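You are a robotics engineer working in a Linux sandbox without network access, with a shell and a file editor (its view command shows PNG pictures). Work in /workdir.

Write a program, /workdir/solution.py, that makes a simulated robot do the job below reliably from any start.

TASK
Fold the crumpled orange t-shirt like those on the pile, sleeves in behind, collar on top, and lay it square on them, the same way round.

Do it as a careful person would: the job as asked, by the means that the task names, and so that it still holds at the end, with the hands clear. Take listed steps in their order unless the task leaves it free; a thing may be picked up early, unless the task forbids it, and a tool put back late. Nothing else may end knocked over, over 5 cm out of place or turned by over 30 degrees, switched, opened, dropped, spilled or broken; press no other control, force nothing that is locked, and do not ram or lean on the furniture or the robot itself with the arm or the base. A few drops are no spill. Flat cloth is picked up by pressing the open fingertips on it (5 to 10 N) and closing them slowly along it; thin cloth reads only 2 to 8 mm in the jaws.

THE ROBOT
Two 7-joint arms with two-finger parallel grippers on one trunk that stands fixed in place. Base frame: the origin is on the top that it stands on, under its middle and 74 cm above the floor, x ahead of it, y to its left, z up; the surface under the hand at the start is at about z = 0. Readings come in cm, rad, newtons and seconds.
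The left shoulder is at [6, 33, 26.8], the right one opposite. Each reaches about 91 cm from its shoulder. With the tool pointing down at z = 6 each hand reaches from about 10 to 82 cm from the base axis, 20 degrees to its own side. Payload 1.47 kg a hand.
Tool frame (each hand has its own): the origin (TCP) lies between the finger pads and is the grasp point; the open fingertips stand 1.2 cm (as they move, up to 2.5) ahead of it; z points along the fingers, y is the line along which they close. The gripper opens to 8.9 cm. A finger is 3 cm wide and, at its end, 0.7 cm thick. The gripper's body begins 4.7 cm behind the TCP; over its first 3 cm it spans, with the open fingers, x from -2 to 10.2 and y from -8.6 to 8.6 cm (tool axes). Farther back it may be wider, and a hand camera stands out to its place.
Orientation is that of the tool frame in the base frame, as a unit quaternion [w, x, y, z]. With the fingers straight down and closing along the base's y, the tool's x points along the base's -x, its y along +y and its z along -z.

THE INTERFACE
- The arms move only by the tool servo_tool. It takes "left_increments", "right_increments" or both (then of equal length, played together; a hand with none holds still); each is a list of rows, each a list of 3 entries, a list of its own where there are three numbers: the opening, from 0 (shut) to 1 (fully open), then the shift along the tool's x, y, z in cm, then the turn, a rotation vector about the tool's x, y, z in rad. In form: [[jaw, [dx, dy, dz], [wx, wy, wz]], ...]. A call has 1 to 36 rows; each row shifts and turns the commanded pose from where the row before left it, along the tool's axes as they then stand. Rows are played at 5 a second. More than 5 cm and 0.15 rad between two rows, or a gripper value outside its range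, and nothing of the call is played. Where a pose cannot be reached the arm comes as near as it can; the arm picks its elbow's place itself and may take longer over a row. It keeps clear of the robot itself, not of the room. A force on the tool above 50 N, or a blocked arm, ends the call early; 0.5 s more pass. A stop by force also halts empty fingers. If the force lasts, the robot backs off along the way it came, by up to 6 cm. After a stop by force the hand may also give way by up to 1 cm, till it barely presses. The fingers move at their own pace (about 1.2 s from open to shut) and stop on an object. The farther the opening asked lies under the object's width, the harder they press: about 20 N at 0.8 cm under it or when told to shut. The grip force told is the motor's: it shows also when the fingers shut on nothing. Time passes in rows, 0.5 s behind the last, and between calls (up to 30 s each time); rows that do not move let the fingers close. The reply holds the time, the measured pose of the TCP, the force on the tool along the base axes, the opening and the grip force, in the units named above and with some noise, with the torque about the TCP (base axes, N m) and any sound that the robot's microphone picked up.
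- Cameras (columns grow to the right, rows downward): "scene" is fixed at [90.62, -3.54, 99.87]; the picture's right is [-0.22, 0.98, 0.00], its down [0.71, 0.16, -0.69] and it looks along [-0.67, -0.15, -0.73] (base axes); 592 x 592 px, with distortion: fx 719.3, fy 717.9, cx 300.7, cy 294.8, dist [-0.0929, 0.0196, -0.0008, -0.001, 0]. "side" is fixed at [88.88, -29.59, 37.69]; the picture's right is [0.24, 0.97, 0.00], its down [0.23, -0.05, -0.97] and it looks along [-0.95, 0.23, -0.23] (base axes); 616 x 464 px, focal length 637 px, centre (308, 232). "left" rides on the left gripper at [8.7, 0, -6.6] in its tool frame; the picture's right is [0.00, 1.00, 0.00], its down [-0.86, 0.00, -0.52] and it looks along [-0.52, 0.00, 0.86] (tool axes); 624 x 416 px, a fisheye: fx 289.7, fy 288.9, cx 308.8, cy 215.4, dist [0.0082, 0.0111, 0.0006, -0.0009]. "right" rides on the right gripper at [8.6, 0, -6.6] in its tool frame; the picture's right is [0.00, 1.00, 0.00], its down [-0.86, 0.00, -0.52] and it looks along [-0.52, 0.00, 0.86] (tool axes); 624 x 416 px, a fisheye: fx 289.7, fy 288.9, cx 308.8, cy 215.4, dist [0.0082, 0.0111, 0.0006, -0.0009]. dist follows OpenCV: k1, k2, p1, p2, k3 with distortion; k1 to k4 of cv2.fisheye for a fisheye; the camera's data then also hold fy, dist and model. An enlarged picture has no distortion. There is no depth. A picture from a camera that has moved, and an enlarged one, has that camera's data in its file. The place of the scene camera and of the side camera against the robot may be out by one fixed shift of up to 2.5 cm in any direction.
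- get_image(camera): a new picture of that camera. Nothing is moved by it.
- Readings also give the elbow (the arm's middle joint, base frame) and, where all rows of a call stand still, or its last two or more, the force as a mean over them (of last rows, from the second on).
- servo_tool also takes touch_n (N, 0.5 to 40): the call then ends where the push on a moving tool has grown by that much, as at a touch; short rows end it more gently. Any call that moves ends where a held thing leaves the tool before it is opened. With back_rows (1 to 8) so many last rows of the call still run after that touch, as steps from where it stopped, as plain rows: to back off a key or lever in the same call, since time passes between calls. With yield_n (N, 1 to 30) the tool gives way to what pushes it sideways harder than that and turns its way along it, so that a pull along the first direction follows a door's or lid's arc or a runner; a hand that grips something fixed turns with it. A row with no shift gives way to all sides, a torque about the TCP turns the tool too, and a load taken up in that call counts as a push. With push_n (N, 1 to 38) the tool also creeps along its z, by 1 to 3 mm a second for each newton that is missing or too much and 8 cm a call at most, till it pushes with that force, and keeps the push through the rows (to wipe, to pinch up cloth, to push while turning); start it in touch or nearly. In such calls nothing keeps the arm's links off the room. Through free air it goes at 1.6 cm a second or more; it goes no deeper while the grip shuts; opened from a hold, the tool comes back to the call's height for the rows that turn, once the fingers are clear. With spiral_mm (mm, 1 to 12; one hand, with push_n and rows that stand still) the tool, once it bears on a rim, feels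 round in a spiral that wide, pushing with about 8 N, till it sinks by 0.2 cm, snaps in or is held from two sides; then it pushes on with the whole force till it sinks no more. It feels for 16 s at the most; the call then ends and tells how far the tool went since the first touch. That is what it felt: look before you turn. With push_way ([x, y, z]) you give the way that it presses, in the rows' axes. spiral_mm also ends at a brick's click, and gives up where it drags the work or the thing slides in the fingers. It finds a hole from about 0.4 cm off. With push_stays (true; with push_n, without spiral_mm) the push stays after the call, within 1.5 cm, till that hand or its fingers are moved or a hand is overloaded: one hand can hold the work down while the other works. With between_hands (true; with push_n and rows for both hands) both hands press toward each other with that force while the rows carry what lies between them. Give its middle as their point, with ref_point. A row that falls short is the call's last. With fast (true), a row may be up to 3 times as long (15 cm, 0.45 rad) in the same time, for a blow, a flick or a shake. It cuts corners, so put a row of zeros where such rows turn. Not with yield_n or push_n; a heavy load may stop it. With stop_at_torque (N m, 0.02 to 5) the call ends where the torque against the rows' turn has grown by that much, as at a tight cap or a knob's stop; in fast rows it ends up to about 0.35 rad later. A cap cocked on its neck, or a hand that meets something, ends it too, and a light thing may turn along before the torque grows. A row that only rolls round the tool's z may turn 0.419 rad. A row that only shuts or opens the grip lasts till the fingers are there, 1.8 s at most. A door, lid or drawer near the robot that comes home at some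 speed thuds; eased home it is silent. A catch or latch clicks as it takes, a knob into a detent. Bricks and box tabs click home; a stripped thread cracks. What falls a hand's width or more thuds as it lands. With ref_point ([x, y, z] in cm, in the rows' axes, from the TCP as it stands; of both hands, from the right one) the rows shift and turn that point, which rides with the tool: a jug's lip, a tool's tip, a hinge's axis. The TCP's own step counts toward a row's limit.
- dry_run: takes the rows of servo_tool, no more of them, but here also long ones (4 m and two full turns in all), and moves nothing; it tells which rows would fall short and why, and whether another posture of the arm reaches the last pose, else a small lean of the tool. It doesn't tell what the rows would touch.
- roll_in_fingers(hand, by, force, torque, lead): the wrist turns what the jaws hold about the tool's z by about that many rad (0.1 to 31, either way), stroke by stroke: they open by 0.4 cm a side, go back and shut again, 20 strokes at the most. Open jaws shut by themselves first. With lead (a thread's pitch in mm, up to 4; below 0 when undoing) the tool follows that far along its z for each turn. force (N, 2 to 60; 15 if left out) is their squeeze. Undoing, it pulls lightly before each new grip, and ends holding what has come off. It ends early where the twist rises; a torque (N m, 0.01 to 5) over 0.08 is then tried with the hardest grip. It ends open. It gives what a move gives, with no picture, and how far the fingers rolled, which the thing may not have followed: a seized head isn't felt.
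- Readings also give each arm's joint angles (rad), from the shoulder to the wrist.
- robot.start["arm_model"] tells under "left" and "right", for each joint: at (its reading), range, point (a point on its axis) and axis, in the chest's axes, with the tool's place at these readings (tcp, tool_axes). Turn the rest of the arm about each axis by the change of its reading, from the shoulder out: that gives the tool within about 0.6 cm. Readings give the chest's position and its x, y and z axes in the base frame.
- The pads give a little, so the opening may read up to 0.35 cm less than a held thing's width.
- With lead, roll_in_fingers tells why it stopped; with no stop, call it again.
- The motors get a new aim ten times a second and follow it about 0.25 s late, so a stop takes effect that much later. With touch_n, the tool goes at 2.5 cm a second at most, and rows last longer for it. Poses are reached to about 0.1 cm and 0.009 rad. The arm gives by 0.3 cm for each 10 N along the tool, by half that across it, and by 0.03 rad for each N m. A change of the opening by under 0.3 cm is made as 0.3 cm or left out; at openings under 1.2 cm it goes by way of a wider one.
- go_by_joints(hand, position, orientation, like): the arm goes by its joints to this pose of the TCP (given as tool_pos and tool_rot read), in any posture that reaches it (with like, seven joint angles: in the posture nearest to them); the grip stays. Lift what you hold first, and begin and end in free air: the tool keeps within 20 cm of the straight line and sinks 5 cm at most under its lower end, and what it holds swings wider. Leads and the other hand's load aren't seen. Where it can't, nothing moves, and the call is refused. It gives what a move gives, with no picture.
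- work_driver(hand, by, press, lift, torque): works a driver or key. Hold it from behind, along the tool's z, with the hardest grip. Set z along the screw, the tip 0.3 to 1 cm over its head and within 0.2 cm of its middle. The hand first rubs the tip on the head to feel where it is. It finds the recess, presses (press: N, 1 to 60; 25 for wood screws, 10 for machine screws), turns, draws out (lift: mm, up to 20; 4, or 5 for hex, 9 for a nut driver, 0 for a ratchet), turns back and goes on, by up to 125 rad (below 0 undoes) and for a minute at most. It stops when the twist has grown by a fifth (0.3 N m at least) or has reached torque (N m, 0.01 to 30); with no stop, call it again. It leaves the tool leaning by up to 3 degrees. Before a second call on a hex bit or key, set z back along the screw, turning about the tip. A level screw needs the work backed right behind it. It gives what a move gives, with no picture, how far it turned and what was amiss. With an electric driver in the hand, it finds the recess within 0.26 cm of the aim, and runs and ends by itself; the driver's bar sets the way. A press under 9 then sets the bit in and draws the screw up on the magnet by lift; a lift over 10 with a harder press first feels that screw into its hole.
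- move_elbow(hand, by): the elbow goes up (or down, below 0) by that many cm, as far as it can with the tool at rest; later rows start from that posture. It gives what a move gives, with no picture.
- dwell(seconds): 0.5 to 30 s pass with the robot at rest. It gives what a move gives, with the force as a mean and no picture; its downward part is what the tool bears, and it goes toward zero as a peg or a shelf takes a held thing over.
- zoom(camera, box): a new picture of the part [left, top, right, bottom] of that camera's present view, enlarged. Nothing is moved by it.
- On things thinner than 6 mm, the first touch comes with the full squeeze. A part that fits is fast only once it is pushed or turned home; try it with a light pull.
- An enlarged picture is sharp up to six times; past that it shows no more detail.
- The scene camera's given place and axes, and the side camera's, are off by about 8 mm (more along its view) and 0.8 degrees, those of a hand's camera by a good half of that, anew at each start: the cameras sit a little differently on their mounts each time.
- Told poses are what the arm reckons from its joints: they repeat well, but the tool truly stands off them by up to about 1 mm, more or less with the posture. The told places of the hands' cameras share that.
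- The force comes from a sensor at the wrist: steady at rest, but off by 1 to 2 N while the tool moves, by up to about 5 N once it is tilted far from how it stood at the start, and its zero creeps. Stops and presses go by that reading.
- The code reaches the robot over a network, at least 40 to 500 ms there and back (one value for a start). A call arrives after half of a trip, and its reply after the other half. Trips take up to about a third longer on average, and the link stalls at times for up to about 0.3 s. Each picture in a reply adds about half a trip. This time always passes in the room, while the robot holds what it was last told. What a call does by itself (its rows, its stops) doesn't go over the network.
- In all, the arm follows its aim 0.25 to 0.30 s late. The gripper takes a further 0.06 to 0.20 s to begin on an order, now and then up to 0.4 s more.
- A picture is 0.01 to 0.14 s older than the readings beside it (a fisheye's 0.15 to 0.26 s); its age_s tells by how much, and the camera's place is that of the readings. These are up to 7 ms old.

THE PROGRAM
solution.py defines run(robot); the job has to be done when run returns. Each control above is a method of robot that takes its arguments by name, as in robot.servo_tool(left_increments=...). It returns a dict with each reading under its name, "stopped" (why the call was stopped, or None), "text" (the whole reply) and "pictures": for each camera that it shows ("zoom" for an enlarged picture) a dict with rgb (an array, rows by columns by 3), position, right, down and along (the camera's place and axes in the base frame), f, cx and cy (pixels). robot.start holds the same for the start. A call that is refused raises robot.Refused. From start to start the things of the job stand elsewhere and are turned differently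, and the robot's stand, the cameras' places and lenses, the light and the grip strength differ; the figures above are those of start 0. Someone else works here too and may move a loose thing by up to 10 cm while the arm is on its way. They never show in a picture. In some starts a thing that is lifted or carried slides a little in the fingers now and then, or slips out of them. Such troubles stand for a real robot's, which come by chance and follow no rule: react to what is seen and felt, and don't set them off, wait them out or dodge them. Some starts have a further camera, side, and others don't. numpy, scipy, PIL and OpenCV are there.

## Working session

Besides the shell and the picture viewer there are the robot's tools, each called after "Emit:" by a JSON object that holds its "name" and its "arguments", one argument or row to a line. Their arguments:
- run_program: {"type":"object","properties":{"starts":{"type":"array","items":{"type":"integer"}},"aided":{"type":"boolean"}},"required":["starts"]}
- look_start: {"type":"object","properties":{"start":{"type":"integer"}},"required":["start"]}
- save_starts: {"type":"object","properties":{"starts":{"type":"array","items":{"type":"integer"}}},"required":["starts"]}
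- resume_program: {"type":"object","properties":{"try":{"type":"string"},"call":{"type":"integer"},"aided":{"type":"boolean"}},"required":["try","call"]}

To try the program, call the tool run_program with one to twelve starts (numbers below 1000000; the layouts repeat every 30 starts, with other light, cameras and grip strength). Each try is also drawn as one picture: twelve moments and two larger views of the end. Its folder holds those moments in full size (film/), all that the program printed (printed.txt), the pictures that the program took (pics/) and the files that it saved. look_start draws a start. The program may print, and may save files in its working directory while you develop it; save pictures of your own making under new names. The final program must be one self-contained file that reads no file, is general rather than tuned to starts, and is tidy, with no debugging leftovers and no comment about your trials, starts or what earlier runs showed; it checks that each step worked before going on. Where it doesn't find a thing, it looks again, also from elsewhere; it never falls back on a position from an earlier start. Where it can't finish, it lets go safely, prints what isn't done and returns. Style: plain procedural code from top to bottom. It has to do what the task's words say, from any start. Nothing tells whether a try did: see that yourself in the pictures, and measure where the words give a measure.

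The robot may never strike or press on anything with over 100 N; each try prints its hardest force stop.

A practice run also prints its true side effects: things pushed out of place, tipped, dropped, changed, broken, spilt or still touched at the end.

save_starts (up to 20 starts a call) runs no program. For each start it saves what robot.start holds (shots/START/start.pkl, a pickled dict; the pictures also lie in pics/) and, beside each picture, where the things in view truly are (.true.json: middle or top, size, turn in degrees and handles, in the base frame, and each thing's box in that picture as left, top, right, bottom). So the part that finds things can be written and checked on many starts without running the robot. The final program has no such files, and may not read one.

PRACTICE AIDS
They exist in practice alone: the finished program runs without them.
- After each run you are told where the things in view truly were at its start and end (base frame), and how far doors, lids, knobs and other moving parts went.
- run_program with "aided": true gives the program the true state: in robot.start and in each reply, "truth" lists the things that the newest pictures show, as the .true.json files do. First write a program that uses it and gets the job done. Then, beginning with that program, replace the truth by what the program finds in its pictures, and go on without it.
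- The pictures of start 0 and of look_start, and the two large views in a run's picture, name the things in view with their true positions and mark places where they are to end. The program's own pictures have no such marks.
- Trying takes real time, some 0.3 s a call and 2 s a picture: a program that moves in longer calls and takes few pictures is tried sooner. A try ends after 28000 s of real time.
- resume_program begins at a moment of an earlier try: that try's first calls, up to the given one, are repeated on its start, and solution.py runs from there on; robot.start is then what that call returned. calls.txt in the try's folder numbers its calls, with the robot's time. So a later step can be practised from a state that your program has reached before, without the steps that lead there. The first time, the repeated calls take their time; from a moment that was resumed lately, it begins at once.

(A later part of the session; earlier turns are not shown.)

```bash
cd /workdir; cat dev/p3_hands.py
```

```text
LOOK = {"left": np.array([36, 15, 43.5, 0, 16, 0, 1.0]), "right": np.array([36, -15, 43.5, 360, 16, 0, 1.0])}
PARK = {"left": np.array([36, 42, 34, 20, 0, 0, 1.0]), "right": np.array([36, -42, 34, 340, 0, 0, 1.0])}
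LOOK_POSTURE = [0.45, -0.1, 0, 1.45, 0.1, 2.0, -2.66]
LEAN_CHANGES = np.mgrid[-50:51:5, -50:51:5].reshape(2, -1).T
# How far the entries of a route's corner may be changed to make room.
FIXED, LEANING, FREE = (0,) * 7, (0, 0, 0, 0, 15, 15, 0), (8, 8, 4, 50, 25, 25, 0)


def upward(leans):
    """The direction from the fingertips to the wrist."""
    angles = np.radians(np.linalg.norm(leans, axis=-1, keepdims=True))
    return np.concatenate([np.radians(leans) * np.sinc(angles / np.pi), np.cos(angles)], -1)


def easy_lean(hand, tips, lean):
    """The lean nearest to the wanted one that keeps the wrist within reach and off foot, mast and board."""
    leans = np.asarray(lean, float) + LEAN_CHANGES
    wrists = tips + 28.5 * upward(leans)
    reach = wrists - W["arm"][hand]["points"][0]
    strains = [25 - np.hypot(reach[:, 0], reach[:, 1]), np.linalg.norm(reach, axis=1) - 67,
               13 - np.hypot(wrists[:, 0] + 3, wrists[:, 1]), wrists[:, 0] + 10 - W["walls"][1],
               np.linalg.norm(leans, axis=1) - 55]
    return leans[np.argmin(np.linalg.norm(LEAN_CHANGES, axis=1) + 20 * np.maximum(strains, 0).sum(0))]


def raised(pose, by):
    return changed(pose, z=pose[2] + by)


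def grip_at(edge, inward, opening, height=0.0, margin=0.5):
    """A pinch across an edge: the outer finger comes down just inside it, the inner one stays put in closing."""
    return {"start": edge + (margin + opening / 2) * inward, "end": edge + (margin + opening) * inward,
            "way": inward, "opening": opening, "height": height}


def scoop_at(edge, inward, opening):
    """A grip on the edge of a stack of layers: the inner finger comes down on it, the outer one on the table."""
    grip = grip_at(edge, inward, opening, 1.5, P["scoop margin"])
    return dict(grip, end=grip["end"] - 0.6 * inward, scoop=True)


def grip_round(place, way, opening):
    """A pinch that closes evenly on a place."""
    return {"start": place, "end": place, "way": way, "opening": opening, "height": 0.3}


def swivelled(grip, angle):
    """The same pinch with its closing direction turned."""
    way = heading(bearing(grip["way"]) + angle)
    return dict(grip, way=way, end=grip["start"] + np.linalg.norm(grip["end"] - grip["start"]) * way)


def station_poses(hand, stations, yaw):
    """Poses with shut jaws for stations [x, y, z, turn from the yaw, wanted lean x, lean y]."""
    return [np.r_[s[:3], yaw + s[3], easy_lean(hand, s[:3], s[4:]), 0] for s in np.array(stations, float)]


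def grip_routes(hand, grip, stations):
    """Ways to come down on a grip, shut the jaws and take the cloth through the stations."""
    carried, options = np.array(station_poses(hand, stations, 0)), []
    for yaw in (bearing(grip["way"]) - 90) % 180 + np.array([-180, 0, 180, 360]):
        if abs(yaw - bearing(grip["start"] - foot(hand)) - 180) > 200:
            continue
        tilt = np.zeros((1, 4 + len(carried), 7))
        tilt[0, 1:4, 4:6] = 10 * heading(yaw)
        ways = np.concatenate([leeway(FREE, LEANING, FIXED, FIXED, *[LEANING] * len(carried)), tilt])
        lean = easy_lean(hand, np.r_[grip["start"], 0], grip.get("lean", (0, 0))) @ heading(yaw) * heading(yaw)
        down = np.r_[grip["start"], grip["height"] + 0.8, yaw, lean, grip["opening"] / FULL_OPENING]
        over, shut = raised(down, 9), changed(down, xy=grip["end"], jaw=0)
        between = (pose_of(hand) + over) / 2
        between[:2] += 0.3 * np.asarray(grip.get("lean", 0))
        for cost, via in ((0, between), (0.1, changed(between, xy=(36, 22 * SIDE[hand]), z=32, yaw=yaw, lean=0))):
            options.append((np.vstack([via, over, down, shut, carried + [0, 0, 0, yaw, 0, 0, 0]]), ways,
                            cost + lean @ lean / 600))
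    return options


def aside_routes(hand, count):
    """Ways for a hand that has nothing to do: staying where it is, or going out of the way."""
    return [([pose] * count, leeway(*[FIXED] * count), cost) for pose, cost in ((pose_of(hand), 0), (PARK[hand], 0.1))]


def plan(grips, stations, cost=0.0):
    """The best routes for the hands that have a grip; a hand with none keeps out of the way."""
    count = 4 + len(next(iter(stations.values())))
    chosen = choose({hand: grip_routes(hand, grips[hand], stations[hand]) if hand in grips
                     else aside_routes(hand, count) for hand in HANDS})
    log("  plan %s room %.1f cost %.1f" % (list(grips), chosen["room"], chosen["cost"] + cost), chosen["explain"], "tilts", [int(np.hypot(*chosen["routes"][h][2, 4:6])) for h in grips])  #DEV
    return dict(chosen, grips=grips, cost=chosen["cost"] + cost)


def best_plan(tries):
    """The cheapest plan that leaves room, out of tries (cost, grips, stations), or None. Missed grips cost extra."""
    best = None
    tries = [(cost + 3 * sum(hand in grips and np.linalg.norm(grips[hand]["start"] - place) < 3
                             for hand, place in W["missed"]), grips, stations) for cost, grips, stations in tries]
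    for cost, grips, stations in sorted(tries, key=lambda each: each[0])[:20]:
        if best and best["cost"] < cost + 1.5:
            break
        chosen = plan(grips, stations, cost)
        if chosen["room"] > 0.3 and (best is None or chosen["cost"] < best["cost"]):
            best = chosen
    return best


def plan_on(stations):
    """Routes that take the hands, as they stand, through further stations."""
    chosen = choose({hand: [(station_poses(hand, stations[hand], pose_of(hand)[3]),
                             leeway(*[LEANING] * len(stations[hand])), 0)] for hand in HANDS})
    log("  plan on %.1f" % chosen["room"], chosen["explain"])  #DEV
    return chosen


def holding(hand):
    return W["jaw"][hand] < 0.05 and W["now"][hand + "_finger_gap"] > 0.13


def come_down(routes, hands):
    """Sets the open fingertips just over the cloth. False if they don't get there."""
    corner = {hand: 1.5 * np.sin(np.radians(np.hypot(*routes[hand][2, 4:6]))) for hand in hands}
    return (move({hand: routes[hand][:2] for hand in HANDS}, step=9, turn=16, fast=True) and
            move({hand: [raised(routes[hand][2], corner[hand] + by) for by in (1.5, 0)] for hand in hands}, step=4))


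def closing_poses(hand, route):
    """Poses that close the jaws along the cloth from where they press on it."""
    down = pose_of(hand)
    shares = np.linspace(0, 1 - 1.4 / FULL_OPENING / route[2][6], P["closing"] + 1)[1:]
    shift = np.r_[(route[3] - route[2])[:2], 0, 0, 0, 0, -down[6]]
    return [down + share * shift + [0.01 * k, 0, 0, 0, 0, 0, 0] for k, share in enumerate(np.r_[shares, 1, 1, 1], 1)]


def scooping_poses(hand, grip):
    """Poses that keep the inner finger on a stack of layers while the outer one gathers them from the table up."""
    down, poses = pose_of(hand), []
    stack = max(down[2] - 1.5 * np.sin(np.radians(np.hypot(*down[4:6]))) - P["floor"], 0)
    for opening in np.r_[np.linspace(grip["opening"], 1.6, 5), 0, 0, 0]:
        span = max(opening, 1.2)
        tilt = np.arcsin(min(stack / (span + 0.7), 0.42))
        inward = (grip["opening"] - span * np.cos(tilt)) / 2
        poses.append(np.r_[down[:2] + inward * grip["way"], down[2] - span / 2 * np.sin(tilt), down[3],
                           down[4:6] - np.degrees(tilt) * grip["way"], opening / FULL_OPENING])
    return poses


def pinch(chosen):
    """Presses the open fingertips on the cloth and closes them along it. True if all the hands have cloth."""
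    routes, hands = chosen["routes"], list(chosen["grips"])
    W["slipped"], stacked = False, "scoop" in chosen["grips"][hands[0]]
    if come_down(routes, hands):
        move({hand: pose_of(hand) for hand in hands}, rows=7 if stacked else 3, push_n=7)
        if stacked:
            move({hand: scooping_poses(hand, chosen["grips"][hand]) for hand in hands})
        else:
            move({hand: closing_poses(hand, routes[hand]) for hand in hands}, push_n=7)
    empty = [(hand, chosen["grips"][hand]["start"]) for hand in hands if not holding(hand)]
    W["missed"] = W["missed"] + empty if empty else []
    return not empty


def carry(chosen, first, last=None, **pace):
    """Takes the cloth through some of the plan's stations."""
    return move({hand: chosen["routes"][hand][4:][first:last] for hand in chosen["grips"]}, **pace)


def let_go(wipes):
    """Opens the jaws of some hands and lifts them off the cloth, each stroking its edge flat along a vector."""
    options, steps = {}, ((0.2, 0), (0.45, 0), (0.7, 0.1), (0.9, 0.5), (1, 1.8), (1, 4.5), (1, 8))
    for hand in HANDS:
        here = changed(pose_of(hand), jaw=max(W["jaw"][hand], P["release"]))
        route = [here + np.r_[share * np.asarray(wipes.get(hand, (0, 0))), rise, 0, 0, 0, 0] for share, rise in steps]
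        ways = np.zeros((4, len(steps), 7))
        ways[0, :, 0] = ways[1, :, 1] = [0, 0, 0, 0.3, 1, 2, 3]
        ways[2, :, 4] = ways[3, :, 5] = [0, 1, 2, 4, 7, 10, 15]
        options[hand] = [(route, ways, 0)] if hand in wipes else aside_routes(hand, len(steps))[:1]
    chosen = choose(options)
    log("  plan release %.1f" % chosen["room"], chosen["explain"])  #DEV
    move({hand: chosen["routes"][hand] for hand in wipes})


def go_look():
    """Brings both hands to where their cameras overlook the table."""
    for _ in range(3):
        options = {}
        for hand in HANDS:
            here, goal, side = pose_of(hand), LOOK[hand], SIDE[hand]
            middle = (here + goal) / 2
            firsts = [changed((3 * here + goal) / 4, z=max(here[2], 18)), changed(here, xy=(36, 20 * side), z=24, lean=0),
                      changed(here, xy=(30, 52 * side), z=26, lean=0)]
            seconds = [middle, changed(middle, xy=(36, 20 * side), z=32), changed(goal, xy=(36, 35 * side), z=30)]
            options[hand] = [([a, b, goal], leeway(FREE, FREE, FIXED), 0.1 * (i + j))
                             for i, a in enumerate(firsts) for j, b in enumerate(seconds)]
        chosen = choose(options)
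        log("  back %.1f" % chosen["room"], chosen["explain"])  #DEV
        if move(chosen["routes"], step=9, turn=18, fast=True):
            break
    for hand in HANDS:
        if abs(joints(hand)[2]) > 0.25 or np.linalg.norm(pose_of(hand) - LOOK[hand]) > 6:
            turn = orientation(LOOK[hand])[0]
            try:
                W["now"] = W["robot"].go_by_joints(
                    hand=hand, position=(LOOK[hand][:3] - turn.apply(FINGERTIPS)).tolist(),
                    orientation=np.roll(turn.as_quat(), 1).tolist(), like=LOOK_POSTURE)
            except W["robot"].Refused:
                pass


def look():
    go_look()
    return [top_view(take_picture(hand), 0.5) for hand in HANDS]


def look_at_pile(near):
    """Takes two pictures from above a place and measures the pile there; None if there is none."""
    hand, other = HANDS if near[1] > 0 else HANDS[::-1]
    options = []
    for yaw in range(-60, 421, 30):
        way = heading(yaw)
        a, b = (np.r_[near + 6 * way + k * normal(way), 37, yaw, 16 * way, 1] for k in (6, -6))
        via = changed((pose_of(hand) + a) / 2, xy=(36, 0.8 * near[1]))
        options.append(([via, a, b], leeway(FREE, FIXED, FIXED), abs(yaw - pose_of(hand)[3]) / 200))
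    chosen = choose({hand: options, other: aside_routes(other, 3)})
    log("  pile look %.1f" % chosen["room"], chosen["explain"], chosen["routes"][hand][1].round())  #DEV
    pictures = []
    for legs in (slice(0, 2), slice(2, 3)):
        routes = {each: chosen["routes"][each][legs] for each in HANDS}
        if chosen["room"] < 0 or not move(routes, step=9, turn=18, fast=True):
            return None
        W["now"] = W["robot"].dwell(seconds=0.5)
        pictures.append(take_picture(hand))
    pile = measure_pile(pictures, near)
    log("pile", pile and {k: np.round(v, 2).tolist() for k, v in pile.items() if k != "rough"})  #DEV
    keep("pile", show(top_view(pictures[0], pile["top"] if pile else 4)[0], near))  #DEV
    return pile
```

```bash
cd /workdir; cat dev/p4_steps.py
```

```text
def begin(robot):
    """Notes the robot's state and turns the hands toward the table, well back from anything ahead."""
    W.update(robot=robot, now=robot.start, walls=[-18, 200], things=np.array([[200, 0, 0, 1.0]]))
    W.update(held=[], missed=[], turned=None, hem_holds=0, stage="open")
    W["jaw"] = {hand: min(1.0, robot.start[hand + "_finger_gap"] / FULL_OPENING) for hand in HANDS}
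    learn_arms(robot.start)
    move({"left": changed(pose_of("left"), xy=(36, 16), z=33, jaw=1),
          "right": changed(pose_of("right"), xy=(36, min(-22, pose_of("right")[1])), z=33, jaw=1)}, step=9, fast=True)
    move({hand: changed(pose_of(hand), yaw=LOOK[hand][3]) for hand in HANDS}, step=14, turn=24, fast=True)


def note_things(pile, clutter):
    """Keeps the pile and the clutter in mind, as obstacles and as the bounds of the room for folding."""
    W["pile"], W["clutter"] = pile, clutter
    stack = [np.r_[pile["middle"] + a * pile["along"] + b * normal(pile["along"]), 0, pile["top"]]
             for a in (-8, 0, 8) for b in (-7, 0, 7)]
    W["things"] = np.array(stack + [np.r_[place, z, 3.5] for place in clutter for z in (4, 11)])
    y, radius = W["things"][:, 1], W["things"][:, 3] + 0.5 + 0.3 * W["things"][:, 2]
    W["span"] = (y + radius)[y < 0].max(initial=-45), (y - radius)[y > 0].min(initial=45)


def survey():
    """Finds the end of the table, the clutter and the pile. False if there is no pile to be seen."""
    views = look()
    W["end"], W["board"] = find_table_end(views)
    W["walls"] = [-200, W["end"]] if W["board"] else [-18, 200]
    log("end", W["end"], W["board"])  #DEV
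    cloth = np.any([orange(view) & seen for view, seen in views], 0) & (PLACES[..., 0] < W["end"] - 1)
    places = sorted((PLACES[part].mean(0) for part in blobs(cloth, 40)), key=lambda place: -abs(place[1]))
    for place in places + [np.array(spot, float) for spot in ((30, 38), (30, -38), (5, -58), (5, 58))]:
        pile = look_at_pile(place)
        if pile and np.linalg.norm(pile["middle"] - place) > 9:
            pile = look_at_pile(pile["middle"])
        if pile:
            note_things(dict(pile, **pile["rough"], top=pile["top"] + 1), find_clutter(views))
            return True
        go_look()
    return False


def middle_for(width):
    """The y nearest to the robot's middle at which something that wide lies clear of the pile and the clutter."""
    low, high = W["span"][0] + width / 2, W["span"][1] - width / 2
    return min(max(0, low), high) if W["pile"]["middle"][1] > 0 else max(min(0, high), low)


def out_of_bounds(place):
    """How far a place lies past where the fingers can press on the table."""
    return max(0.0, place[0] - W["end"] + (3.0 if W["board"] else 1.0))


def draw_out(cloth, corners):
    """Lifts the shirt by its most jutting corner so that it hangs free, and lays it out lengthwise."""
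    x, high = min(W["end"] - 15, 37), min(W["span"][1] - 5, 17)
    spots = [(6 * share - 0.8 * np.linalg.norm(tip - cloth["middle"]), tip + 3.2 * inward, inward)
             for tip, inward, share in corners] + [(0, cloth["middle"], np.array([1.0, 0]))]
    tries = []
    for cost, place, inward in spots:
        for hand, start, end in (("right", high, -38), ("left", -28, high)):
            for k, turn in enumerate((0, 45, -45, 90)):
                grip = grip_round(place, heading(bearing(inward) + turn), 5)
                stations = [[*(place + 4 * unit([x - place[0], 0])), 13, 0, 0, 0], [x, start, 56, 0, 0, 0],
                            [x - 1, (start + end) / 2, 28, 0, 0, 0], [x - 2, end, 2, 0, 0, 0]]
                tries.append((4 * cost + 0.2 * k + 2 * (hand == "left"), {hand: grip}, {hand: stations}))
    chosen = best_plan(tries)
    if chosen:
        if pinch(chosen) and carry(chosen, 0, 2):
            log("hanging", truth_now())  #DEV
            carry(chosen, 2)
        W["held"] = [pose_of(hand)[:2] for hand in chosen["grips"]]
        let_go(dict.fromkeys(chosen["grips"], (0, 0)))
    return chosen is not None


def level_stations(path, width, turn=0.0):
    """Stations for two level hands `width` apart, whose middle follows a path of (x, y, z, turn, wanted lean x)."""
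    return {hand: [[*((x, y) + SIDE[hand] * width / 2 * heading(90 + angle)), z, turn + angle, lean, 0]
                   for x, y, z, angle, lean in path] for hand in HANDS}


def lifting_try(cost, grips, top):
    """A try at lifting the cloth by two grips, which turn about their middle till they are level at the top."""
    left, right = (grips[hand]["end"] for hand in HANDS)
    turn, width = (90 - bearing(left - right) + 180) % 360 - 180, 0.96 * np.linalg.norm(left - right) - 1
    path = [(*((left + right) / 2 * (1 - share) + share * np.array(top[:2])), height * top[2], (turned - 1) * turn, lean)
            for share, turned, height, lean in ((0.12, 0.08, 0.25, 0), (0.55, 0.55, 0.65, 0), (1, 1, 1, -15))]
    return cost + max(abs(turn) - 100, 0) / 8, grips, level_stations(path, width, turn)


def hang_up(chosen):
    """Lifts the cloth and draws the hands apart until it is taut. Gives their distance, or None without a hold."""
    if not (pinch(chosen) and carry(chosen, 0)):
        let_go(dict.fromkeys(HANDS, (0, 0)))
        return None
    step = np.array([0, (54 - pose_of("left")[1] + pose_of("right")[1]) / 2, 0, 0, 0, 0, 0])
    if not W["slipped"] and step[1] > 0:
        move({hand: pose_of(hand) + SIDE[hand] * step for hand in HANDS}, step=0.5, touch_n=2.5)
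    log("stretched", pose_of("left")[1] - pose_of("right")[1], truth_now())  #DEV
    return pose_of("left")[1] - pose_of("right")[1]


def lay_down(routes, wipe=(0, 0), **pace):
    move(routes, **pace)
    W["held"] = [pose_of(hand)[:2] for hand in HANDS]
    let_go(dict.fromkeys(HANDS, wipe))


def lay_short(width):
    """Lays down what hangs between the hands so that its lower part lies flat, and all of it within reach."""
    y = middle_for(width + 4)
    near = max(16, 6 + np.sqrt(max(20 ** 2 - max(33 - abs(y) - width / 2, 0) ** 2, 0)))
    far = min(W["end"] - (4.5 if W["board"] else 1), near + 33)
    path = [(far, y, 35, 0, -15), (near + 3, y, 38 - far + near, 0, 0), (near, y, 2, 0, 10)]
    lay_down(plan_on(level_stations(path, width - 1.2))["routes"])


def hang_by_corners(corners):
    """Hangs the shirt by a corner that was held last and the one that hung lowest, and lays it down again."""
    held = np.linspace(W["held"][0], W["held"][-1], 30)
    away = [np.linalg.norm(held - tip, axis=1).min() for tip, _, _ in corners]
    tries = []
    for i, (a, a_inward, a_share) in enumerate(corners):
        for k, (b, b_inward, b_share) in enumerate(corners):
            apart = np.linalg.norm(a - b)
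            worth = max(away[i], away[k]) - min(away[i], away[k]) / 2 + 0.15 * apart - 40 * (a_share + b_share)
            top = (min(W["end"] - 6, 46), middle_for(apart + 4), 47)
            for turn in (0, 45, -45) if apart > 18 else ():
                way = heading(bearing(a - b) + 90 + turn)
                grips = {"left": grip_round(a + 2.6 * a_inward, way, 4.5), "right": grip_round(b + 2.6 * b_inward, way, 4.5)}
                tries.append(lifting_try(abs(turn) / 60 - worth, grips, top))
    chosen = best_plan(tries)
    width = chosen and hang_up(chosen)
    if width:
        lay_short(width)
    return chosen is not None


def hem_grips(cloth, left, right, opening, height=0.0, margin=0.5):
    """Ways to pinch a hem just inside its two corners, square to it or aslant, as (cost, grips)."""
    along, grips = way_into(cloth, left, right), {}
    for hand, corner in zip(HANDS, (left, right)):
        out = SIDE[hand] * unit(left - right)
        inside = corner + 4 * along - 4 * out
        place = inside + (min(edge_along(cloth["depth"], inside, out), 6) - 1.9) * out
        edge = place - min(edge_along(cloth["depth"], place, -along), 7) * along
        farther = out_of_bounds(edge + margin * along) / max(-along[0], 0.2)
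        if value_at(cloth["depth"], [inside])[0] < 0.3 or farther > 3.5:
            return []
        grips[hand] = grip_at(edge, along, opening, height, margin + farther)
    inward = np.sign(normal(along) @ (right - left))
    return [(slant / 30, {hand: swivelled(grips[hand], SIDE[hand] * inward * slant) for hand in HANDS})
            for slant in (0, 30, 55)]


def long_path():
    """The path of the hem's middle that lays the whole shirt out toward the robot."""
    top = np.array([W["end"] - 2.5 if W["board"] else W["end"] + 4, middle_for(SLEEVE_SPAN)])
    top[0] = min(top[0], 58)
    hem = np.array([max(top[0] - 44, P["hem x"]), 0.3 * top[1]])
    angle = bearing(top - hem)
    return [(*top, 43, angle, -15), (*(0.38 * top + 0.62 * hem), 17.5, angle, 0), (*hem, 2, angle, 0)]


def print_shows():
    """Whether the hands' cameras see the print on the part of the shirt that lies on the table already."""
    ahead = (PLACES[..., 0] > pose_of("left")[0]) & (np.abs(PLACES[..., 1]) < 16)
    views = [top_view(take_picture(hand), 0.5) for hand in HANDS]
    for view, seen in views: keep("face", show(view * seen[..., None])[100:350, 175:465])  #DEV
    areas = [(white_holes(view, orange(view) & seen) & ahead).sum() * CELL ** 2 for view, seen in views]
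    log("face", areas, truth_now())  #DEV
    return max(areas) > 15


def turn_about(width, way):
    """Puts the hem down sideways, so that the hands can change corners. False if there is no room for that.

    `way` is the x of the direction in which the shirt lay from its hem when it was gripped, as the hands stand now."""
    x, plans = min(W["end"] - (7 if W["board"] else 4), 49) - width / 2, []
    for sign, y in ((1, 2), (-1, -6)):
        turn = -90 * sign * np.sign(way)
        path = [(x + 4, 0, 40, 0, 0), (x + 2, y - 7 * sign, 47, turn / 2, 0), (x, y - 13 * sign, 40, turn, 0),
                (x, y - 12 * sign, 14, turn, 0), (x, y, 2, turn, 0)]
        plans.append(dict(plan_on(level_stations(path, width - 1.2)), sign=sign))
    chosen = min(plans, key=lambda each: each["cost"] - 0.5 * each["sign"])
    if chosen["room"] > 0.3:
        lay_down(chosen["routes"])
        out, ahead = unit(W["held"][1] - W["held"][0]), np.array([0, chosen["sign"]])
        W["turned"] = (W["held"][1] + 2 * out + ahead, W["held"][0] - 2 * out + ahead)
    return chosen["room"] > 0.3


def hang_by_hem(cloth, pairs):
    """Hangs the shirt by the corners of its hem and lays it out flat, if that brings its back on top.

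    Each pair is (cost, the left hand's corner, the right hand's corner)."""
    path = long_path()
    top = (min(path[0][0], W["end"] - 1), path[0][1], 50)
    chosen = best_plan([lifting_try(cost + more, grips, top) for cost, left, right in pairs
                        for more, grips in hem_grips(cloth, left, right, P["hem"])])
    width = chosen and hang_up(chosen)
    if width and (W["slipped"] or abs(width - 32) > 3.5):
        lay_short(width)
    elif width:
        W["hem_holds"] += 1
        routes = plan_on(level_stations(path, width - 0.6))["routes"]
        move({hand: routes[hand][:2] for hand in HANDS}, step=4)
        left, right = (chosen["grips"][hand] for hand in HANDS)
        if not (print_shows() and turn_about(width, -left["way"] @ normal(left["end"] - right["end"]))):
            lay_down({hand: routes[hand][2:] for hand in HANDS}, step=3)
    return chosen is not None


def hem_pairs(cloth, hems):
    """The ways to take the likely hems; those that should bring the shirt's back on top cost less."""
    pairs = []
    for misfit, a, b in hems:
        for left, right in ((a, b), (b, a)):
            flips = way_into(cloth, a, b) @ normal(left - right) > 0
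            wrong = cloth["print"] > 70 and not flips or cloth["print"] < 45 and cloth["area"] > 1000 and flips
            pairs.append((4 * misfit + 4 * wrong, left, right))
    return pairs


def open_further(cloth, corners, hems):
    """Takes the next step toward a shirt that lies flat on its front."""
    turned, W["turned"] = W["turned"], None
    if turned and hang_by_hem(cloth, [(0, *turned)]):
        return
    if W["hem_holds"] < 4 and hang_by_hem(cloth, hem_pairs(cloth, hems)):
        return
    W["hem_holds"] = 0
    corners = [corner for corner in corners if not out_of_bounds(corner[0] + 2 * corner[1])]
    if not W["held"] or box_of(cloth["mask"])["length"] < 32 or not hang_by_corners(corners):
        draw_out(cloth, corners)


def fold(holds, line, way):
    """Folds the cloth over a line, given by a place on it and the way across it, by one of the holds (cost, grips)."""
    tries, drop = [], P["drop"]
    for cost, grips in holds:
        stations = {}
        for hand, grip in grips.items():
            reach = (line - grip["end"]) @ way
            stations[hand] = [[*(grip["end"] + ahead * reach * way), 0.6 * drop + up * reach, 0, *(ahead / 2 * P["lean"] * way)]
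                              for ahead, up in ((0.25, 0.55), (0.9, 0.8), (1.6, 0.55))]
            stations[hand].append([*(grip["end"] + (2 * reach - 0.4 * drop) * way), drop, 0, *(P["lean"] * way)])
        tries.append((cost, grips, stations))
    chosen = best_plan(tries)
    if chosen:
        if pinch(chosen):
            carry(chosen, 0, step=3)
        let_go(dict.fromkeys(HANDS, P["wipe"] * way))
    return chosen is not None


def fold_side(cloth, shirt, sign, at_hem, at_collar):
    """Folds one side in with its sleeve, over a line that lies so far from the middle at the hem and at the collar."""
    along, across = shirt["along"], sign * normal(shirt["along"])
    points = PLACES[cloth["mask"]]
    tip = points[np.argmax(points @ (across + 0.1 * along))]
    sleeve = tip - 4 * across - 0.8 * along
    hem = shirt["hem"] + (shirt["half"] - 4) * across + 4 * along
    hem = hem - (edge_along(cloth["depth"], hem, -along) - 2.0) * along
    grips = [grip_at(place + edge_along(cloth["depth"], place, across) * across, -across, opening)
             for place, opening in ((sleeve, P["sleeve"]), (hem, P["corner"]))]
    holds = [(0, dict(zip(hands, grips))) for hands in (HANDS[::sign], HANDS[::-sign])]
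    return fold(holds, shirt["hem"] + at_hem * across, -sign * normal(unit(shirt["length"] * along + (at_collar - at_hem) * across)))


def first_fold(cloth, shirt):
    """How far from the middle the left side's fold runs at the hem and at the collar; None unless it is neat."""
    across, along = normal(shirt["along"]), shirt["along"]
    shirt["hem"] = shirt["hem"] + (extent(cloth, shirt["hem"], along) - shirt["length"]) * along
    shirt["hem"] = shirt["hem"] - (np.median(side_edges(cloth, shirt, -1, BODY_ROWS)) - shirt["half"]) * across
    rows = np.arange(3, shirt["length"] - 5, 2)
    edges = side_edges(cloth, shirt, 1, rows)
    line = np.polyfit(rows, edges, 1)
    ends = np.polyval(line, [0, shirt["length"]])
    log("  first fold", ends.round(1), edges.round(1).tolist(), side_edges(cloth, shirt, -1, BODY_ROWS).round(1).tolist())  #DEV
    straight = np.abs(np.polyval(line, rows) - edges).max() < 1.3 * P["lax"]
    return ends if straight and np.abs(ends - STRIP / 2 - 0.3).max() < 2.5 * P["lax"] else None


def side_grips(cloth, middle, across, opening):
    """Grips that gather all layers at both edges of folded cloth, level with a place; `across` leads to the left hand's."""
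    return {hand: scoop_at(middle + edge_along(cloth["depth"], middle, SIDE[hand] * across) * SIDE[hand] * across,
                           -SIDE[hand] * across, opening) for hand in HANDS}


def release_sides(wipe):
    out = unit((pose_of("left") - pose_of("right"))[:2])
    let_go({hand: wipe * SIDE[hand] * out for hand in HANDS})


def fold_in_half(cloth, strip):
    """Folds the strip's collar half onto its hem half. The hands roll by half a turn, so that the collar lands flat."""
    along, tries = strip["along"], []
    across = normal(along) * np.sign(along[0])
    for back in P["half back"]:
        middle = strip["middle"] + (strip["length"] / 2 - back) * along
        grips, reach = side_grips(cloth, middle, across, P["half"]), P["collar half"] - back
        path = [(0, 0.45 * P["lift"]), (0, P["lift"]), (P["slide"] - 0.9 * reach, 2 + 0.85 * reach),
                (P["slide"] - 1.6 * reach, 2.5 + 0.55 * reach), (P["slide"] - 1.85 * reach, 7.5), (P["slide"] - 1.9 * reach, 7),
                (P["slide"] - 2 * reach, P["half drop"])]
        stations = {}
        for hand, grip in grips.items():
            out, roll = -grip["way"], 180 * np.sign(normal(along) @ grip["way"])
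            stations[hand] = [[*(grip["end"] + ahead * along + P["half taut"] * out), z, share * roll, *(P["half lean"] * out)]
                              for (ahead, z), share in zip(path, P["shares"])]
        tries.append((back + 5 * max(out_of_bounds(grip["start"]) for grip in grips.values()), grips, stations))
    chosen = best_plan(tries)
    if chosen:
        if pinch(chosen):
            carry(chosen, 0, 2, step=3, turn=8)
            log("lifted", truth_now())  #DEV
            carry(chosen, 2, 5, step=3, turn=8)
            log("low", truth_now())  #DEV
            carry(chosen, 5, step=3, turn=8)
            log("laid", truth_now())  #DEV
        release_sides(P["half wipe"])
    return chosen is not None


def moving_tries(cloth, packet, fold_at, along, level):
    """Tries at taking the folded shirt by its sides, near the collar, and laying it on a level with its fold at a place."""
    back, tries = -packet["along"], []
    free = min(W["shirt"]["length"] - packet["length"] - P["hem spare"], packet["length"] - 6.5)
    log("  free", free, W["shirt"]["length"], packet["length"])  #DEV
    start = packet["middle"] + (edge_along(cloth["depth"], packet["middle"], back) - free) * back
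    least = (bearing(along) - bearing(packet["along"]) + 180) % 360 - 180
    end, last = fold_at + free * along, bearing(along * np.sign(along[0]))
    for turn in (least, least - 360 * np.sign(least))[:1 + (abs(least) > 120)]:
        first, high = last - turn, level + free + 8
        grips = side_grips(cloth, start, heading(90 + first), P["scoop"])
        left, right = (grips[hand]["end"] for hand in HANDS)
        middle, width = (left + right) / 2, np.linalg.norm(left - right) + P["taut"]
        hang, over = middle + 0.5 * free * back, fold_at - P["over"] * along
        path = [(*(middle + 0.1 * free * back), 0.55 * free, first, 0), (*hang, high - 3, first + 0.1 * turn, 0),
                (32, 0.75 * hang[1] + 0.25 * over[1], high, first + 0.7 * turn, 0), (*over, high - 2, last, 0),
                (*over, level + free + 1, last, 0), (*(end - 0.85 * free * along), level + 2 + 0.8 * free, last, 0),
                (*(end - 0.4 * free * along), level + 2.5 + 0.45 * free, last, 0), (*end, level + 3, last, 0)]
        stations = level_stations(path, width, -first)
        for hand in HANDS:
            for station, (_, _, _, angle, _) in zip(stations[hand], path):
                station[4:] = 18 * SIDE[hand] * heading(90 + angle) + P["hang lean"] * heading(bearing(back) + angle - first)
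        tries.append((abs(turn) / 180, grips, stations))
    return tries


def put_on_pile(cloth, packet):
    """Lays the folded shirt on the pile and strokes its sides out. False if it can't be taken."""
    pile = W["pile"]
    fold_at = pile["middle"] - pile["length"] / 2 * pile["along"]
    chosen = best_plan(moving_tries(cloth, packet, fold_at, pile["along"], pile["top"]))
    if chosen is None:
        return False
    if pinch(chosen) and carry(chosen, 0, 4, step=4):
        log("over pile", truth_now())  #DEV
        if carry(chosen, 4, step=2.5):
            move({hand: raised(pose_of(hand), -2) for hand in HANDS}, step=0.5, touch_n=2)
            log("on pile", truth_now())  #DEV
    release_sides(P["packet wipe"])
    return True


def place_in_reach(pile):
    """Where a pile that lies beside one arm has to be for the other arm to reach it too; None if it does already."""
    x, y = pile["middle"]
    return None if abs(y) < 46 and x > 24 else np.array([max(x, min(31, W["end"] - 25)), np.clip(y, -P["pile y"], P["pile y"])])


def push_pile(goal, axis):
    """Pushes the pile by its lowest shirt, with two open fingers, till it stands level with a goal and square to it."""
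    pile = W["pile"]
    hand, other = HANDS if pile["middle"][1] > 0 else HANDS[::-1]
    way = max((heading(bearing(goal["along"]) + turn) for turn in (0, 90, 180, 270)),
              key=lambda each: each[axis] * (goal["middle"] - pile["middle"])[axis])
    shift = (goal["middle"] - pile["middle"]) @ way * way
    if shift @ way < 1.5:
        return True
    touch = pile["middle"] - (1.7 + pile["length" if abs(way @ pile["along"]) > 0.7 else "width"] / 2) * way
    touch[1] += 1.5 * SIDE[hand] * (axis == 0)  # leaves the wrist more room beside its own shoulder
    options, tilt = [], np.zeros((1, 7, 7))
    tilt[0, 1:, 4:6] = 4 * way
    for yaw in bearing(way) % 180 + np.array([-180, 0, 180, 360]):
        down = np.r_[touch - 2.5 * way, 0.3, yaw, -P["push lean"] * way, 0.9]
        clear = changed(down, xy=touch + shift - 2 * way)
        route = [changed((pose_of(hand) + down) / 2, z=28), raised(down, 14), down, changed(down, xy=touch),
                 changed(down, xy=touch + shift), clear, raised(clear, 13)]
        options.append((route, np.concatenate([leeway(FREE, LEANING, *[FIXED] * 4, LEANING), tilt]),
                        abs(yaw - pose_of(hand)[3]) / 200))
    note_things(dict(pile, top=-9), W["clutter"])
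    chosen = choose({hand: options, other: aside_routes(other, 7)})
    log("  plan slide %.1f" % chosen["room"], chosen["explain"], chosen["routes"][hand][2].round())  #DEV
    routes = chosen["routes"]
    pushed = chosen["room"] > 0 and move({each: routes[each][:2] for each in HANDS}, step=9, turn=18, fast=True)
    if pushed:
        move({hand: raised(routes[hand][2], 6)})
        move({hand: raised(routes[hand][2], -2)}, step=0.5, touch_n=3)
        height = pose_of(hand)[2] + 0.4
        pushed = height < 1.2 and move({hand: [changed(pose, z=height) for pose in routes[hand][2:5]]}, step=1.2)
        move({hand: pose_of(hand) + routes[hand][5:] - routes[hand][4]})
    note_things(dict(pile, middle=pile["middle"] + pushed * shift), W["clutter"])
    return pushed


def find_pile_again():
    """Measures the pile anew where it was last. False if it isn't there."""
    pile = look_at_pile(W["pile"]["middle"])
    if pile:
        note_things(pile, W["clutter"])
    return pile is not None


def slide_pile(goal, axes):
    """Slides the pile to a place, first along one of the base's axes and then along the other."""
    for axis in axes:
        for _ in range(3):
            pushed = push_pile(goal, axis)
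            find_pile_again()
            if pushed:
                break


def put_away(cloth, packet):
    """Lays the folded shirt on the pile; a pile out of one arm's reach is slid nearer first, and back afterwards."""
    if P.get("pile look", 1):  #DEV
      find_pile_again()
    home, near = W["pile"], place_in_reach(W["pile"])
    if near is not None:
        slide_pile(dict(home, middle=near), (0, 1))
    go_look()
    put_on_pile(cloth, packet)
    go_look()
    look_at_pile(W["pile"]["middle"])
    if near is not None:
        slide_pile(home, (1, 0))


def fits(box, width, length):
    return abs(box["width"] - width) < 2.2 * P["lax"] and abs(box["length"] - length) < 2.2 * P["lax"] and box["fill"] > 0.85


def next_step(cloth):
    """Checks what the last step has left, and takes the step that follows from it. True once the shirt is put away."""
    stage, shirt = W["stage"], W.get("shirt")
    box = box_of(cloth["mask"], shirt and shirt["along"])
    if stage == "halved" and (fits(box, FOLDED[0], FOLDED[1] - 2) or P.get("force") and box["length"] < 30):
        put_away(cloth, dict(box, along=-box["along"]))
        return True
    if stage in ("both sides", "halved") and fits(box, FOLDED[0], shirt["length"]) and fold_in_half(cloth, box):
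        W["stage"] = "halved"
        return False
    ends = first_fold(cloth, shirt) if stage in ("one side", "both sides") and box["width"] > 28 else None
    if ends is not None:
        at_hem, at_collar = np.clip(STRIP + 0.6 - ends, STRIP / 2 - 0.7, STRIP / 2 + 1)
        if fold_side(cloth, shirt, -1, at_hem, at_collar):
            W["stage"] = "both sides"
            return False
    if stage != "open" and P.get("strict", 1) and cloth["area"] < 1340:  #DEV
        return True  #DEV
    corners = find_corners(cloth)
    hems = [hem for hem in find_hems(cloth, corners) if hem[0] < 2.5]
    log("  hems", [(round(m, 1), a.round().tolist(), b.round().tolist()) for m, a, b in find_hems(cloth, corners)[:2]], "corners", [(t.round().tolist(), round(s, 2)) for t, _, s in corners])  #DEV
    W["stage"] = "open"
    W["shirt"] = measure_flat(cloth, *hems[0][1:]) if hems and (cloth["print"] < 6 or P.get("any face")) else None
    if W["shirt"] and fold_side(cloth, W["shirt"], 1, STRIP / 2, STRIP / 2):
        W.update(stage="one side", held=[], hem_holds=0)
    else:
        open_further(cloth, corners, hems)
    return False


def run(robot):
    if not dev_setup(robot):  #DEV
      begin(Counting(robot))
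      if not survey():
        print("Not done: the pile of folded shirts was not found.")
        return
    for _ in range(P["steps"]):
        views = look()
        cloth = find_cloth(views)
        dev_look(views, cloth)  #DEV
        if cloth and next_step(cloth):
            break
    if P.get("end look", 1):  #DEV
      go_look()
      dev_end()  #DEV
```

```bash
cd /workdir; ls; ls runs 2>/dev/null | head -80; cat dev/synth.py dev/fake.py dev/state.py dev/v.sh dev/lk.py dev/end.py dev/sum.py dev/rows.py
```

```text
dev
pics
runs
shots
solution.py
start0
003_start0
004_start0
004_start27
004_start28
004_start3
005_start12
006_start0
006_start10
006_start19
006_start2
006_start20
006_start21
006_start23
006_start27
006_start3
006_start6
006_start7
006_start8
007_start0
007_start12
007_start13
007_start14
007_start20
007_start23
007_start27
007_start3
007_start4
007_start5
007_start6
007_start7
008_start27
009_start27
010_start27
011_start27
012_start27
013_start27
014_start27
015_start19
015_start4
015_start5
015_start6
016_start19
016_start4
016_start5
016_start6
017_start27
018_start27
019_start27
020_start27
021_start27
022_start27
023_start27
024_start27
025_start27
import sys,os,time,numpy as np,cv2
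sys.path.insert(0,'/workdir/dev'); import fake
os.makedirs('/tmp/f',exist_ok=True); os.chdir('/tmp/f')
LAY={'A32':(0,50.8,False,(30.7,32.1),None),'A42':(13,50.8,False,(30.7,42.1),None),'B53':(5,53.7,True,(4.3,-57.1),(17.5,26.75)),'B58':(4,58.3,True,(9.3,-52.1),(22.7,30.5)),'B63':(6,63.6,True,(14.3,-57.1),(28.5,25.5)),'B63b':(19,63.6,True,(14.3,-52.1),(28.7,31.7))}
def layout(sid):
    s=sid%30; return 'B53' if s in(5,12) else 'B58' if s in (4,11,17,22) else 'B63' if s in (6,9,18,19,20,25) else 'A42' if s in (13,14,15,16,24,26,29) else 'A32'
def setup(name,quiet=False):
    G=fake.load(); W=G['W']; sid,end,board,pile,bk=LAY[name]
    G['log']=(lambda *a: print('     ',*a) if (str(a[0]).startswith(('  plan','  back','  pile','  fl','  fi','  hems')) and not quiet and not (str(a[0]).startswith('  back') and float(a[0].split()[1])>2)) else None); G["keep"]=lambda *a:None; W["kept"]=0; G['truth_now']=lambda:''
    r=fake.Fake(G,sid); G['begin'](r); W['end']=end; W['board']=board; W['walls']=[-200,end] if board else [-18,200]
    cl=np.mgrid[bk[0]+3:47:6j,bk[1]+3:41:3j].reshape(2,-1).T if bk else np.zeros((0,2))
    G['note_things']({'middle':np.array(pile),'along':np.array([1.,0])*(1 if board else -1),'width':21.5,'length':24.4,'top':4.1},cl)
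    G['go_look'](); return G,W,r
def cloth(G,poly):
    v=np.ones(G['MAP_SHAPE']+(3,),np.float32)
    cv2.fillPoly(v,[np.round((np.array(poly)-G['MAP_FROM'])/G['CELL'])[:,::-1].astype(np.int32)],(1,.48,.25))
    return G['find_cloth']([(v,np.ones(G['MAP_SHAPE'],bool))]*2)
H=[(16.4,3),(16.4,27.3),(19.5,26.2),(24.3,34.7),(15.2,41),(5.9,45.2)]
def shape(G,origin,along,left,right,v0=3):
    side=lambda f:H if not f else [(9.9,v0),(10.5,43),(5.9,45.2)]
    pts=side(left)+[(0,43.3)]+[(-u,v) for u,v in side(right)[::-1]]
    return cloth(G,np.array(origin)+np.array(pts)@np.array([G['normal'](along),along],float))
if __name__=='__main__':
  for name in sys.argv[2:] or LAY:
    G,W,r=setup(name); print(name,W['span']); what=sys.argv[1]; G['P']['strict']=0
    def t(label,f):
        t0=time.time(); a=W['now']['time']; r.worst=0; ok=f(); G['go_look'](); print('  ',label,ok,W['stage'],'cpu %.1f sim %.1f miss %.1f'%(time.time()-t0,W['now']['time']-a,r.worst))
    path=G['long_path'](); al=G['heading'](path[2][3]); o=np.array(path[2][:2])-3.5*al
    G['look_at_pile']=lambda p:None
    if 'f' in what:
        for k,c in enumerate((shape(G,o,al,0,0),shape(G,o,al,1,0),shape(G,o,al,1,1),shape(G,o+(43.2+8)*al,-al,1,1,21.6))): t('fold%d'%k,lambda:G['next_step'](c))
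    if 'p' in what:
        home=W['pile']; goal=G['place_in_reach'](W['pile']); print(goal)
        if goal is not None:
            t('out',lambda:G['slide_pile'](dict(home,middle=goal),(0,1))); print(W['pile']['middle'])
        for sl in (4,9):
            c=shape(G,o+(43.2+sl)*al,-al,1,1,21.6); t('place%d'%sl,lambda:G['put_on_pile'](c,G['box_of'](c['mask'],-al)))
        if goal is not None: t('back',lambda:G['slide_pile'](home,(1,0))); print(W['pile']['middle'])
    def hem(c,show):
        G['print_shows']=lambda:show; W['stage']='open'; W['hem_holds']=0
        k=G['find_corners'](c); return G['open_further'](c,k,[h for h in G['find_hems'](c,k) if h[0]<2.5])
    if 'r' in what: t('relay',lambda:hem(shape(G,o,al,0,0),False))
    if 't' in what:
        y=G['middle_for'](54); e=min(W['end']-3,50)
        T=cloth(G,[(e,y-16.5),(e,y+16.5),(27,y+16.5),(23,y+26),(18,y+16),(18,y-16),(23,y-26),(27,y-16.5)])
        t('T',lambda:hem(T,False))
        for c0 in (T,shape(G,o,al,0,0)):
            t('turn',lambda:hem(c0,True)); a,b=W['turned']
            c=cloth(G,[a,b,b+[0,-22],a+[0,-22]]); t('repick',lambda:hem(c,False))
"""Kinematic stand-in for the robot, to shake out errors before a real try."""
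import pickle, sys, json, os, numpy as np
from scipy.spatial.transform import Rotation as Rot
class Fake:
    class Refused(Exception): pass
    def __init__(s,G,sid):
        s.G=G; s.start=pickle.load(open(f'/workdir/shots/{sid}/start.pkl','rb'))
        s.start['truth']=json.load(open(f'/workdir/shots/{sid}/pics/000_scene.true.json'))['things']; s.now=dict(s.start); s.pics=None
    def servo_tool(s,**k):
        G=s.G; n=dict(s.now)
        if 'touch_n' in k and 'left_increments' in k and 'right_increments' in k:
            n_=int(np.clip(31.9-(G['pose_of']('left')[1]-G['pose_of']('right')[1]),2,5)); k={a:(b[:n_] if a.endswith('ments') else b) for a,b in k.items()}
        for h in G['HANDS']:
            rows=k.get(h+'_increments')
            if not rows: continue
            assert len(rows)<=36
            p=np.array(n[h+'_tool_pos'],float); r=Rot.from_quat(np.roll(n[h+'_tool_rot'],-1)); path=[]
            for j,d,w in rows:
                f=3 if k.get('fast') else 1
                assert np.linalg.norm(d)<=5*f and np.linalg.norm(w)<=0.15*f+1e-9 and 0<=j<=1,(d,w,j)
                p=p+r.apply(d); r=r*Rot.from_rotvec(w)
                up=r.apply([0,0,-1]); lean=up[:2]/max(np.hypot(*up[:2]),1e-9)*np.degrees(np.arccos(np.clip(up[2],-1,1)))
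                a=Rot.from_rotvec(np.radians([lean[1],-lean[0],0])).apply(r.apply([0,1,0]))
                path.append(np.r_[p+r.apply([0,0,2.45]),np.degrees(np.arctan2(-a[0],a[1])),lean,j])
            q,miss=G['follow'](h,np.array(n[h+'_joint angles']),np.array(path)[None])
            s.worst=max(getattr(s,'worst',0),miss.max()); n[h+'_joint angles']=q[0,-1].tolist(); n[h+'_tool_pos']=p.tolist(); n[h+'_tool_rot']=np.roll(r.as_quat(),1).tolist(); n[h+'_finger_gap']=max(0.35,8.88*j); T=len(rows)*0.2+0.7
        n['time']+=T; n['text']=''; n['stopped']='touch' if 'touch_n' in k else None; s.now=n; return n
    def go_by_joints(s,hand,position,orientation,like):
        G=s.G; n=dict(s.now); q,_=G['follow'](hand,np.array(like,float),np.tile(G['LOOK'][hand],(1,4,1))); n[hand+'_joint angles']=q[0,-1].tolist(); n[hand+'_tool_pos']=position; n[hand+'_tool_rot']=orientation; s.now=n; return n
    def dwell(s,seconds): return s.now
    def get_image(s,camera):
        return dict(s.now,pictures=s.pics or s.start['pictures'],truth=s.start['truth'])
def load(path='/workdir/solution.py'):
    G={}; exec(compile(open(path).read(),path,'exec'),G); return G
"""state.py TRY LOOKNO 'dict(...)' -> variants.py with the state at that look; prints the call to resume from."""
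import sys,pickle,base64,numpy as np
d=f'/workdir/runs/{sys.argv[1]}'; W=pickle.load(open(f'{d}/state{int(sys.argv[2]):02d}.pkl','rb'))
W['call']-=2
open('/workdir/dev/variants.py','w').write("STATE = %r\nRESUME = %r\n"%(base64.b64encode(pickle.dumps(W,protocol=2)),eval(sys.argv[3]) if len(sys.argv)>3 else {}))
L=open(d+'/calls.txt').read().split('\n'); print('call',W['call'],W['stage'],[l for l in L if l and abs(int(l.split()[0])-W['call'])<3])
# v.sh RUN : looks, scene pictures and pile pictures of one try -> dev/a.png
cd /workdir; python3 dev/end.py $1 >/dev/null 2>&1; cp dev/a.png dev/b.png; python3 dev/lk.py $1
python3 - $1 <<'F'
import cv2,numpy as np,glob,sys
a=cv2.imread('dev/a.png'); b=cv2.imread('dev/b.png')
sc=[cv2.imread(f)[200:500,270:592] for f in sorted(glob.glob('runs/%s*/pics/*scene.png'%sys.argv[1]))[:4]]
h=max(a.shape[0],b.shape[0]); p=lambda x,h:np.pad(x,((0,h-x.shape[0]),(0,0),(0,0)))
rows=[np.hstack([p(a,h),p(b,h)])]+([np.hstack(sc)] if sc else [])
w=max(r.shape[1] for r in rows)
cv2.imwrite('dev/a.png',np.vstack([np.pad(r,((0,0),(0,w-r.shape[1]),(0,0))) for r in rows]))
F
"""lk.py TRY : enlarged top views (left camera) at every LOOK of the try -> dev/a.png"""
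import sys,glob,cv2,numpy as np
sys.path.insert(0,'/workdir/dev'); from big import view; from cam import load
ims=[]
for t in sys.argv[1:]:
  for d in sorted(glob.glob('/workdir/runs/'+t+'*')):
    ps=[load(f) for f in sorted(glob.glob(d+'/pics/*_left.png'))]
    ps=[p for p in ps if abs(p['position'][1]-15)<2 and p['position'][2]>40]
    ims+=[view(p,1.5,4,58,-24,18,0.13) for p in ps]
while len(ims)%4 and len(ims)>4: ims.append(ims[0]*0)
cv2.imwrite('/workdir/dev/a.png',np.vstack([np.hstack(ims[i:i+4]) for i in range(0,len(ims),4)]))
"""end.py TRY... : the last two pile pictures (enlarged) and the log's key lines -> dev/a.png"""
import sys,glob,cv2,numpy as np,json,re
sys.path.insert(0,'/workdir/dev'); from big import view; from cam import load
rows=[]
for t in sys.argv[1:]:
  for d in sorted(glob.glob('/workdir/runs/'+t+'*')):
    sid=int(d.split('start')[-1].split('_')[0])%30; p=json.load(open('/workdir/dev/piles.json'))[str(sid)] or [4.3,-52.1]
    fs=[f for f in sorted(glob.glob(d+'/pics/*.png')) if ('left' if p[1]>0 else 'right') in f]
    fs=[f for f in fs if np.linalg.norm(load(f)['position'][:2]-p[:2])<17][-2:]
    ims=[view(load(f),6,p[0]-19,p[0]+19,p[1]-17,p[1]+17,0.11) for f in fs]
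    for im in ims:
        for u in(-1,1):
            for v in(-1,1): cv2.drawMarker(im,(int((17+v*10.65)/.11),int((19+u*11.9)/.11)),(255,255,0),0,9)
        cv2.putText(im,d.split('/')[-1],(60,340),0,.5,(0,0,0))
    rows+=ims
    print(d.split('/')[-1]); print(''.join(l[:260]+'\n' for l in open(d+'/log.txt').read().split('\n') if re.search('over pile|on pile|LOOK.*halved|] pile',l)))
while len(rows)%4 and len(rows)>4: rows.append(rows[0]*0)
cv2.imwrite('/workdir/dev/a.png',np.vstack([np.hstack(rows[i:i+4]) for i in range(0,len(rows),4)]))
import sys,re,glob,ast,numpy as np
run=sys.argv[1]; starts=sys.argv[2:]
def tr(l):
    m=re.search(r"\{'own_corners.*\}",l)
    if not m: return ""
    t=ast.literal_eval(m.group(0))
    return " ".join("%s(%d,%d,%d)"%(n,*np.round(c)) for n,c in zip(["H0","H1","S1","S0"],t['own_corners']))+" N(%d,%d,%d)"%tuple(np.round(t['neck']))
for d in sorted(glob.glob('runs/%s_start*'%run),key=lambda s:int(s.split('start')[1])):
    s=d.split('start')[1]
    if starts and s not in starts: continue
    print("==",s)
    for l in open(d+'/log.txt'):
        if 'LOOK' in l:
            m=re.search(r"LOOK (\d+) (\w+) area (\d+) print (\d+) cost ([\d.]+)",l)
            print(" L%s %s a%s p%s c%s"%m.groups(),tr(l))
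        elif 'stretched' in l:
            print("     w%.1f"%float(l.split('stretched')[1].split()[0]),tr(l))
        elif '] hanging' in l or "] near {" in l or 'over pile' in l:
            print("    ",l[13:20],tr(l))
        elif '!!' in l and 'touch' not in l: print("    ",l[:130].rstrip())
"""One row of kept pictures per try: rows.py RUN scale [starts...]"""
import sys,glob,cv2,numpy as np
run=sys.argv[1]; sc=float(sys.argv[2]); only=[int(a) for a in sys.argv[3:]]; rows=[]
num=lambda d:int(d.split('start')[-1].split('_')[0])
for d in sorted(glob.glob(f'/workdir/runs/{run}_*'),key=num):
    if only and num(d) not in only: continue
    fs=sorted(glob.glob(d+'/v*.png')); fs=[f for i,f in enumerate(fs) if not(i==0 and 'pile' in f)]
    ims=[]
    for f in fs:
        im=cv2.imread(f); im=cv2.copyMakeBorder(im,0,250-im.shape[0],0,290-im.shape[1],0)
        im=cv2.resize(im,None,fx=sc,fy=sc,interpolation=cv2.INTER_AREA); cv2.putText(im,'%d %s'%(num(d),f.split('/')[-1][1:-4]),(2,11),0,0.42,(255,0,0),1); ims.append(im)
    n=int(2000/(290*sc))
    rows+=[np.hstack(ims[i:i+n]) for i in range(0,len(ims),n)]
w=max(r.shape[1] for r in rows)
cv2.imwrite('/workdir/dev/a.png',np.vstack([cv2.copyMakeBorder(r,0,0,0,w-r.shape[1],0) for r in rows]))
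```

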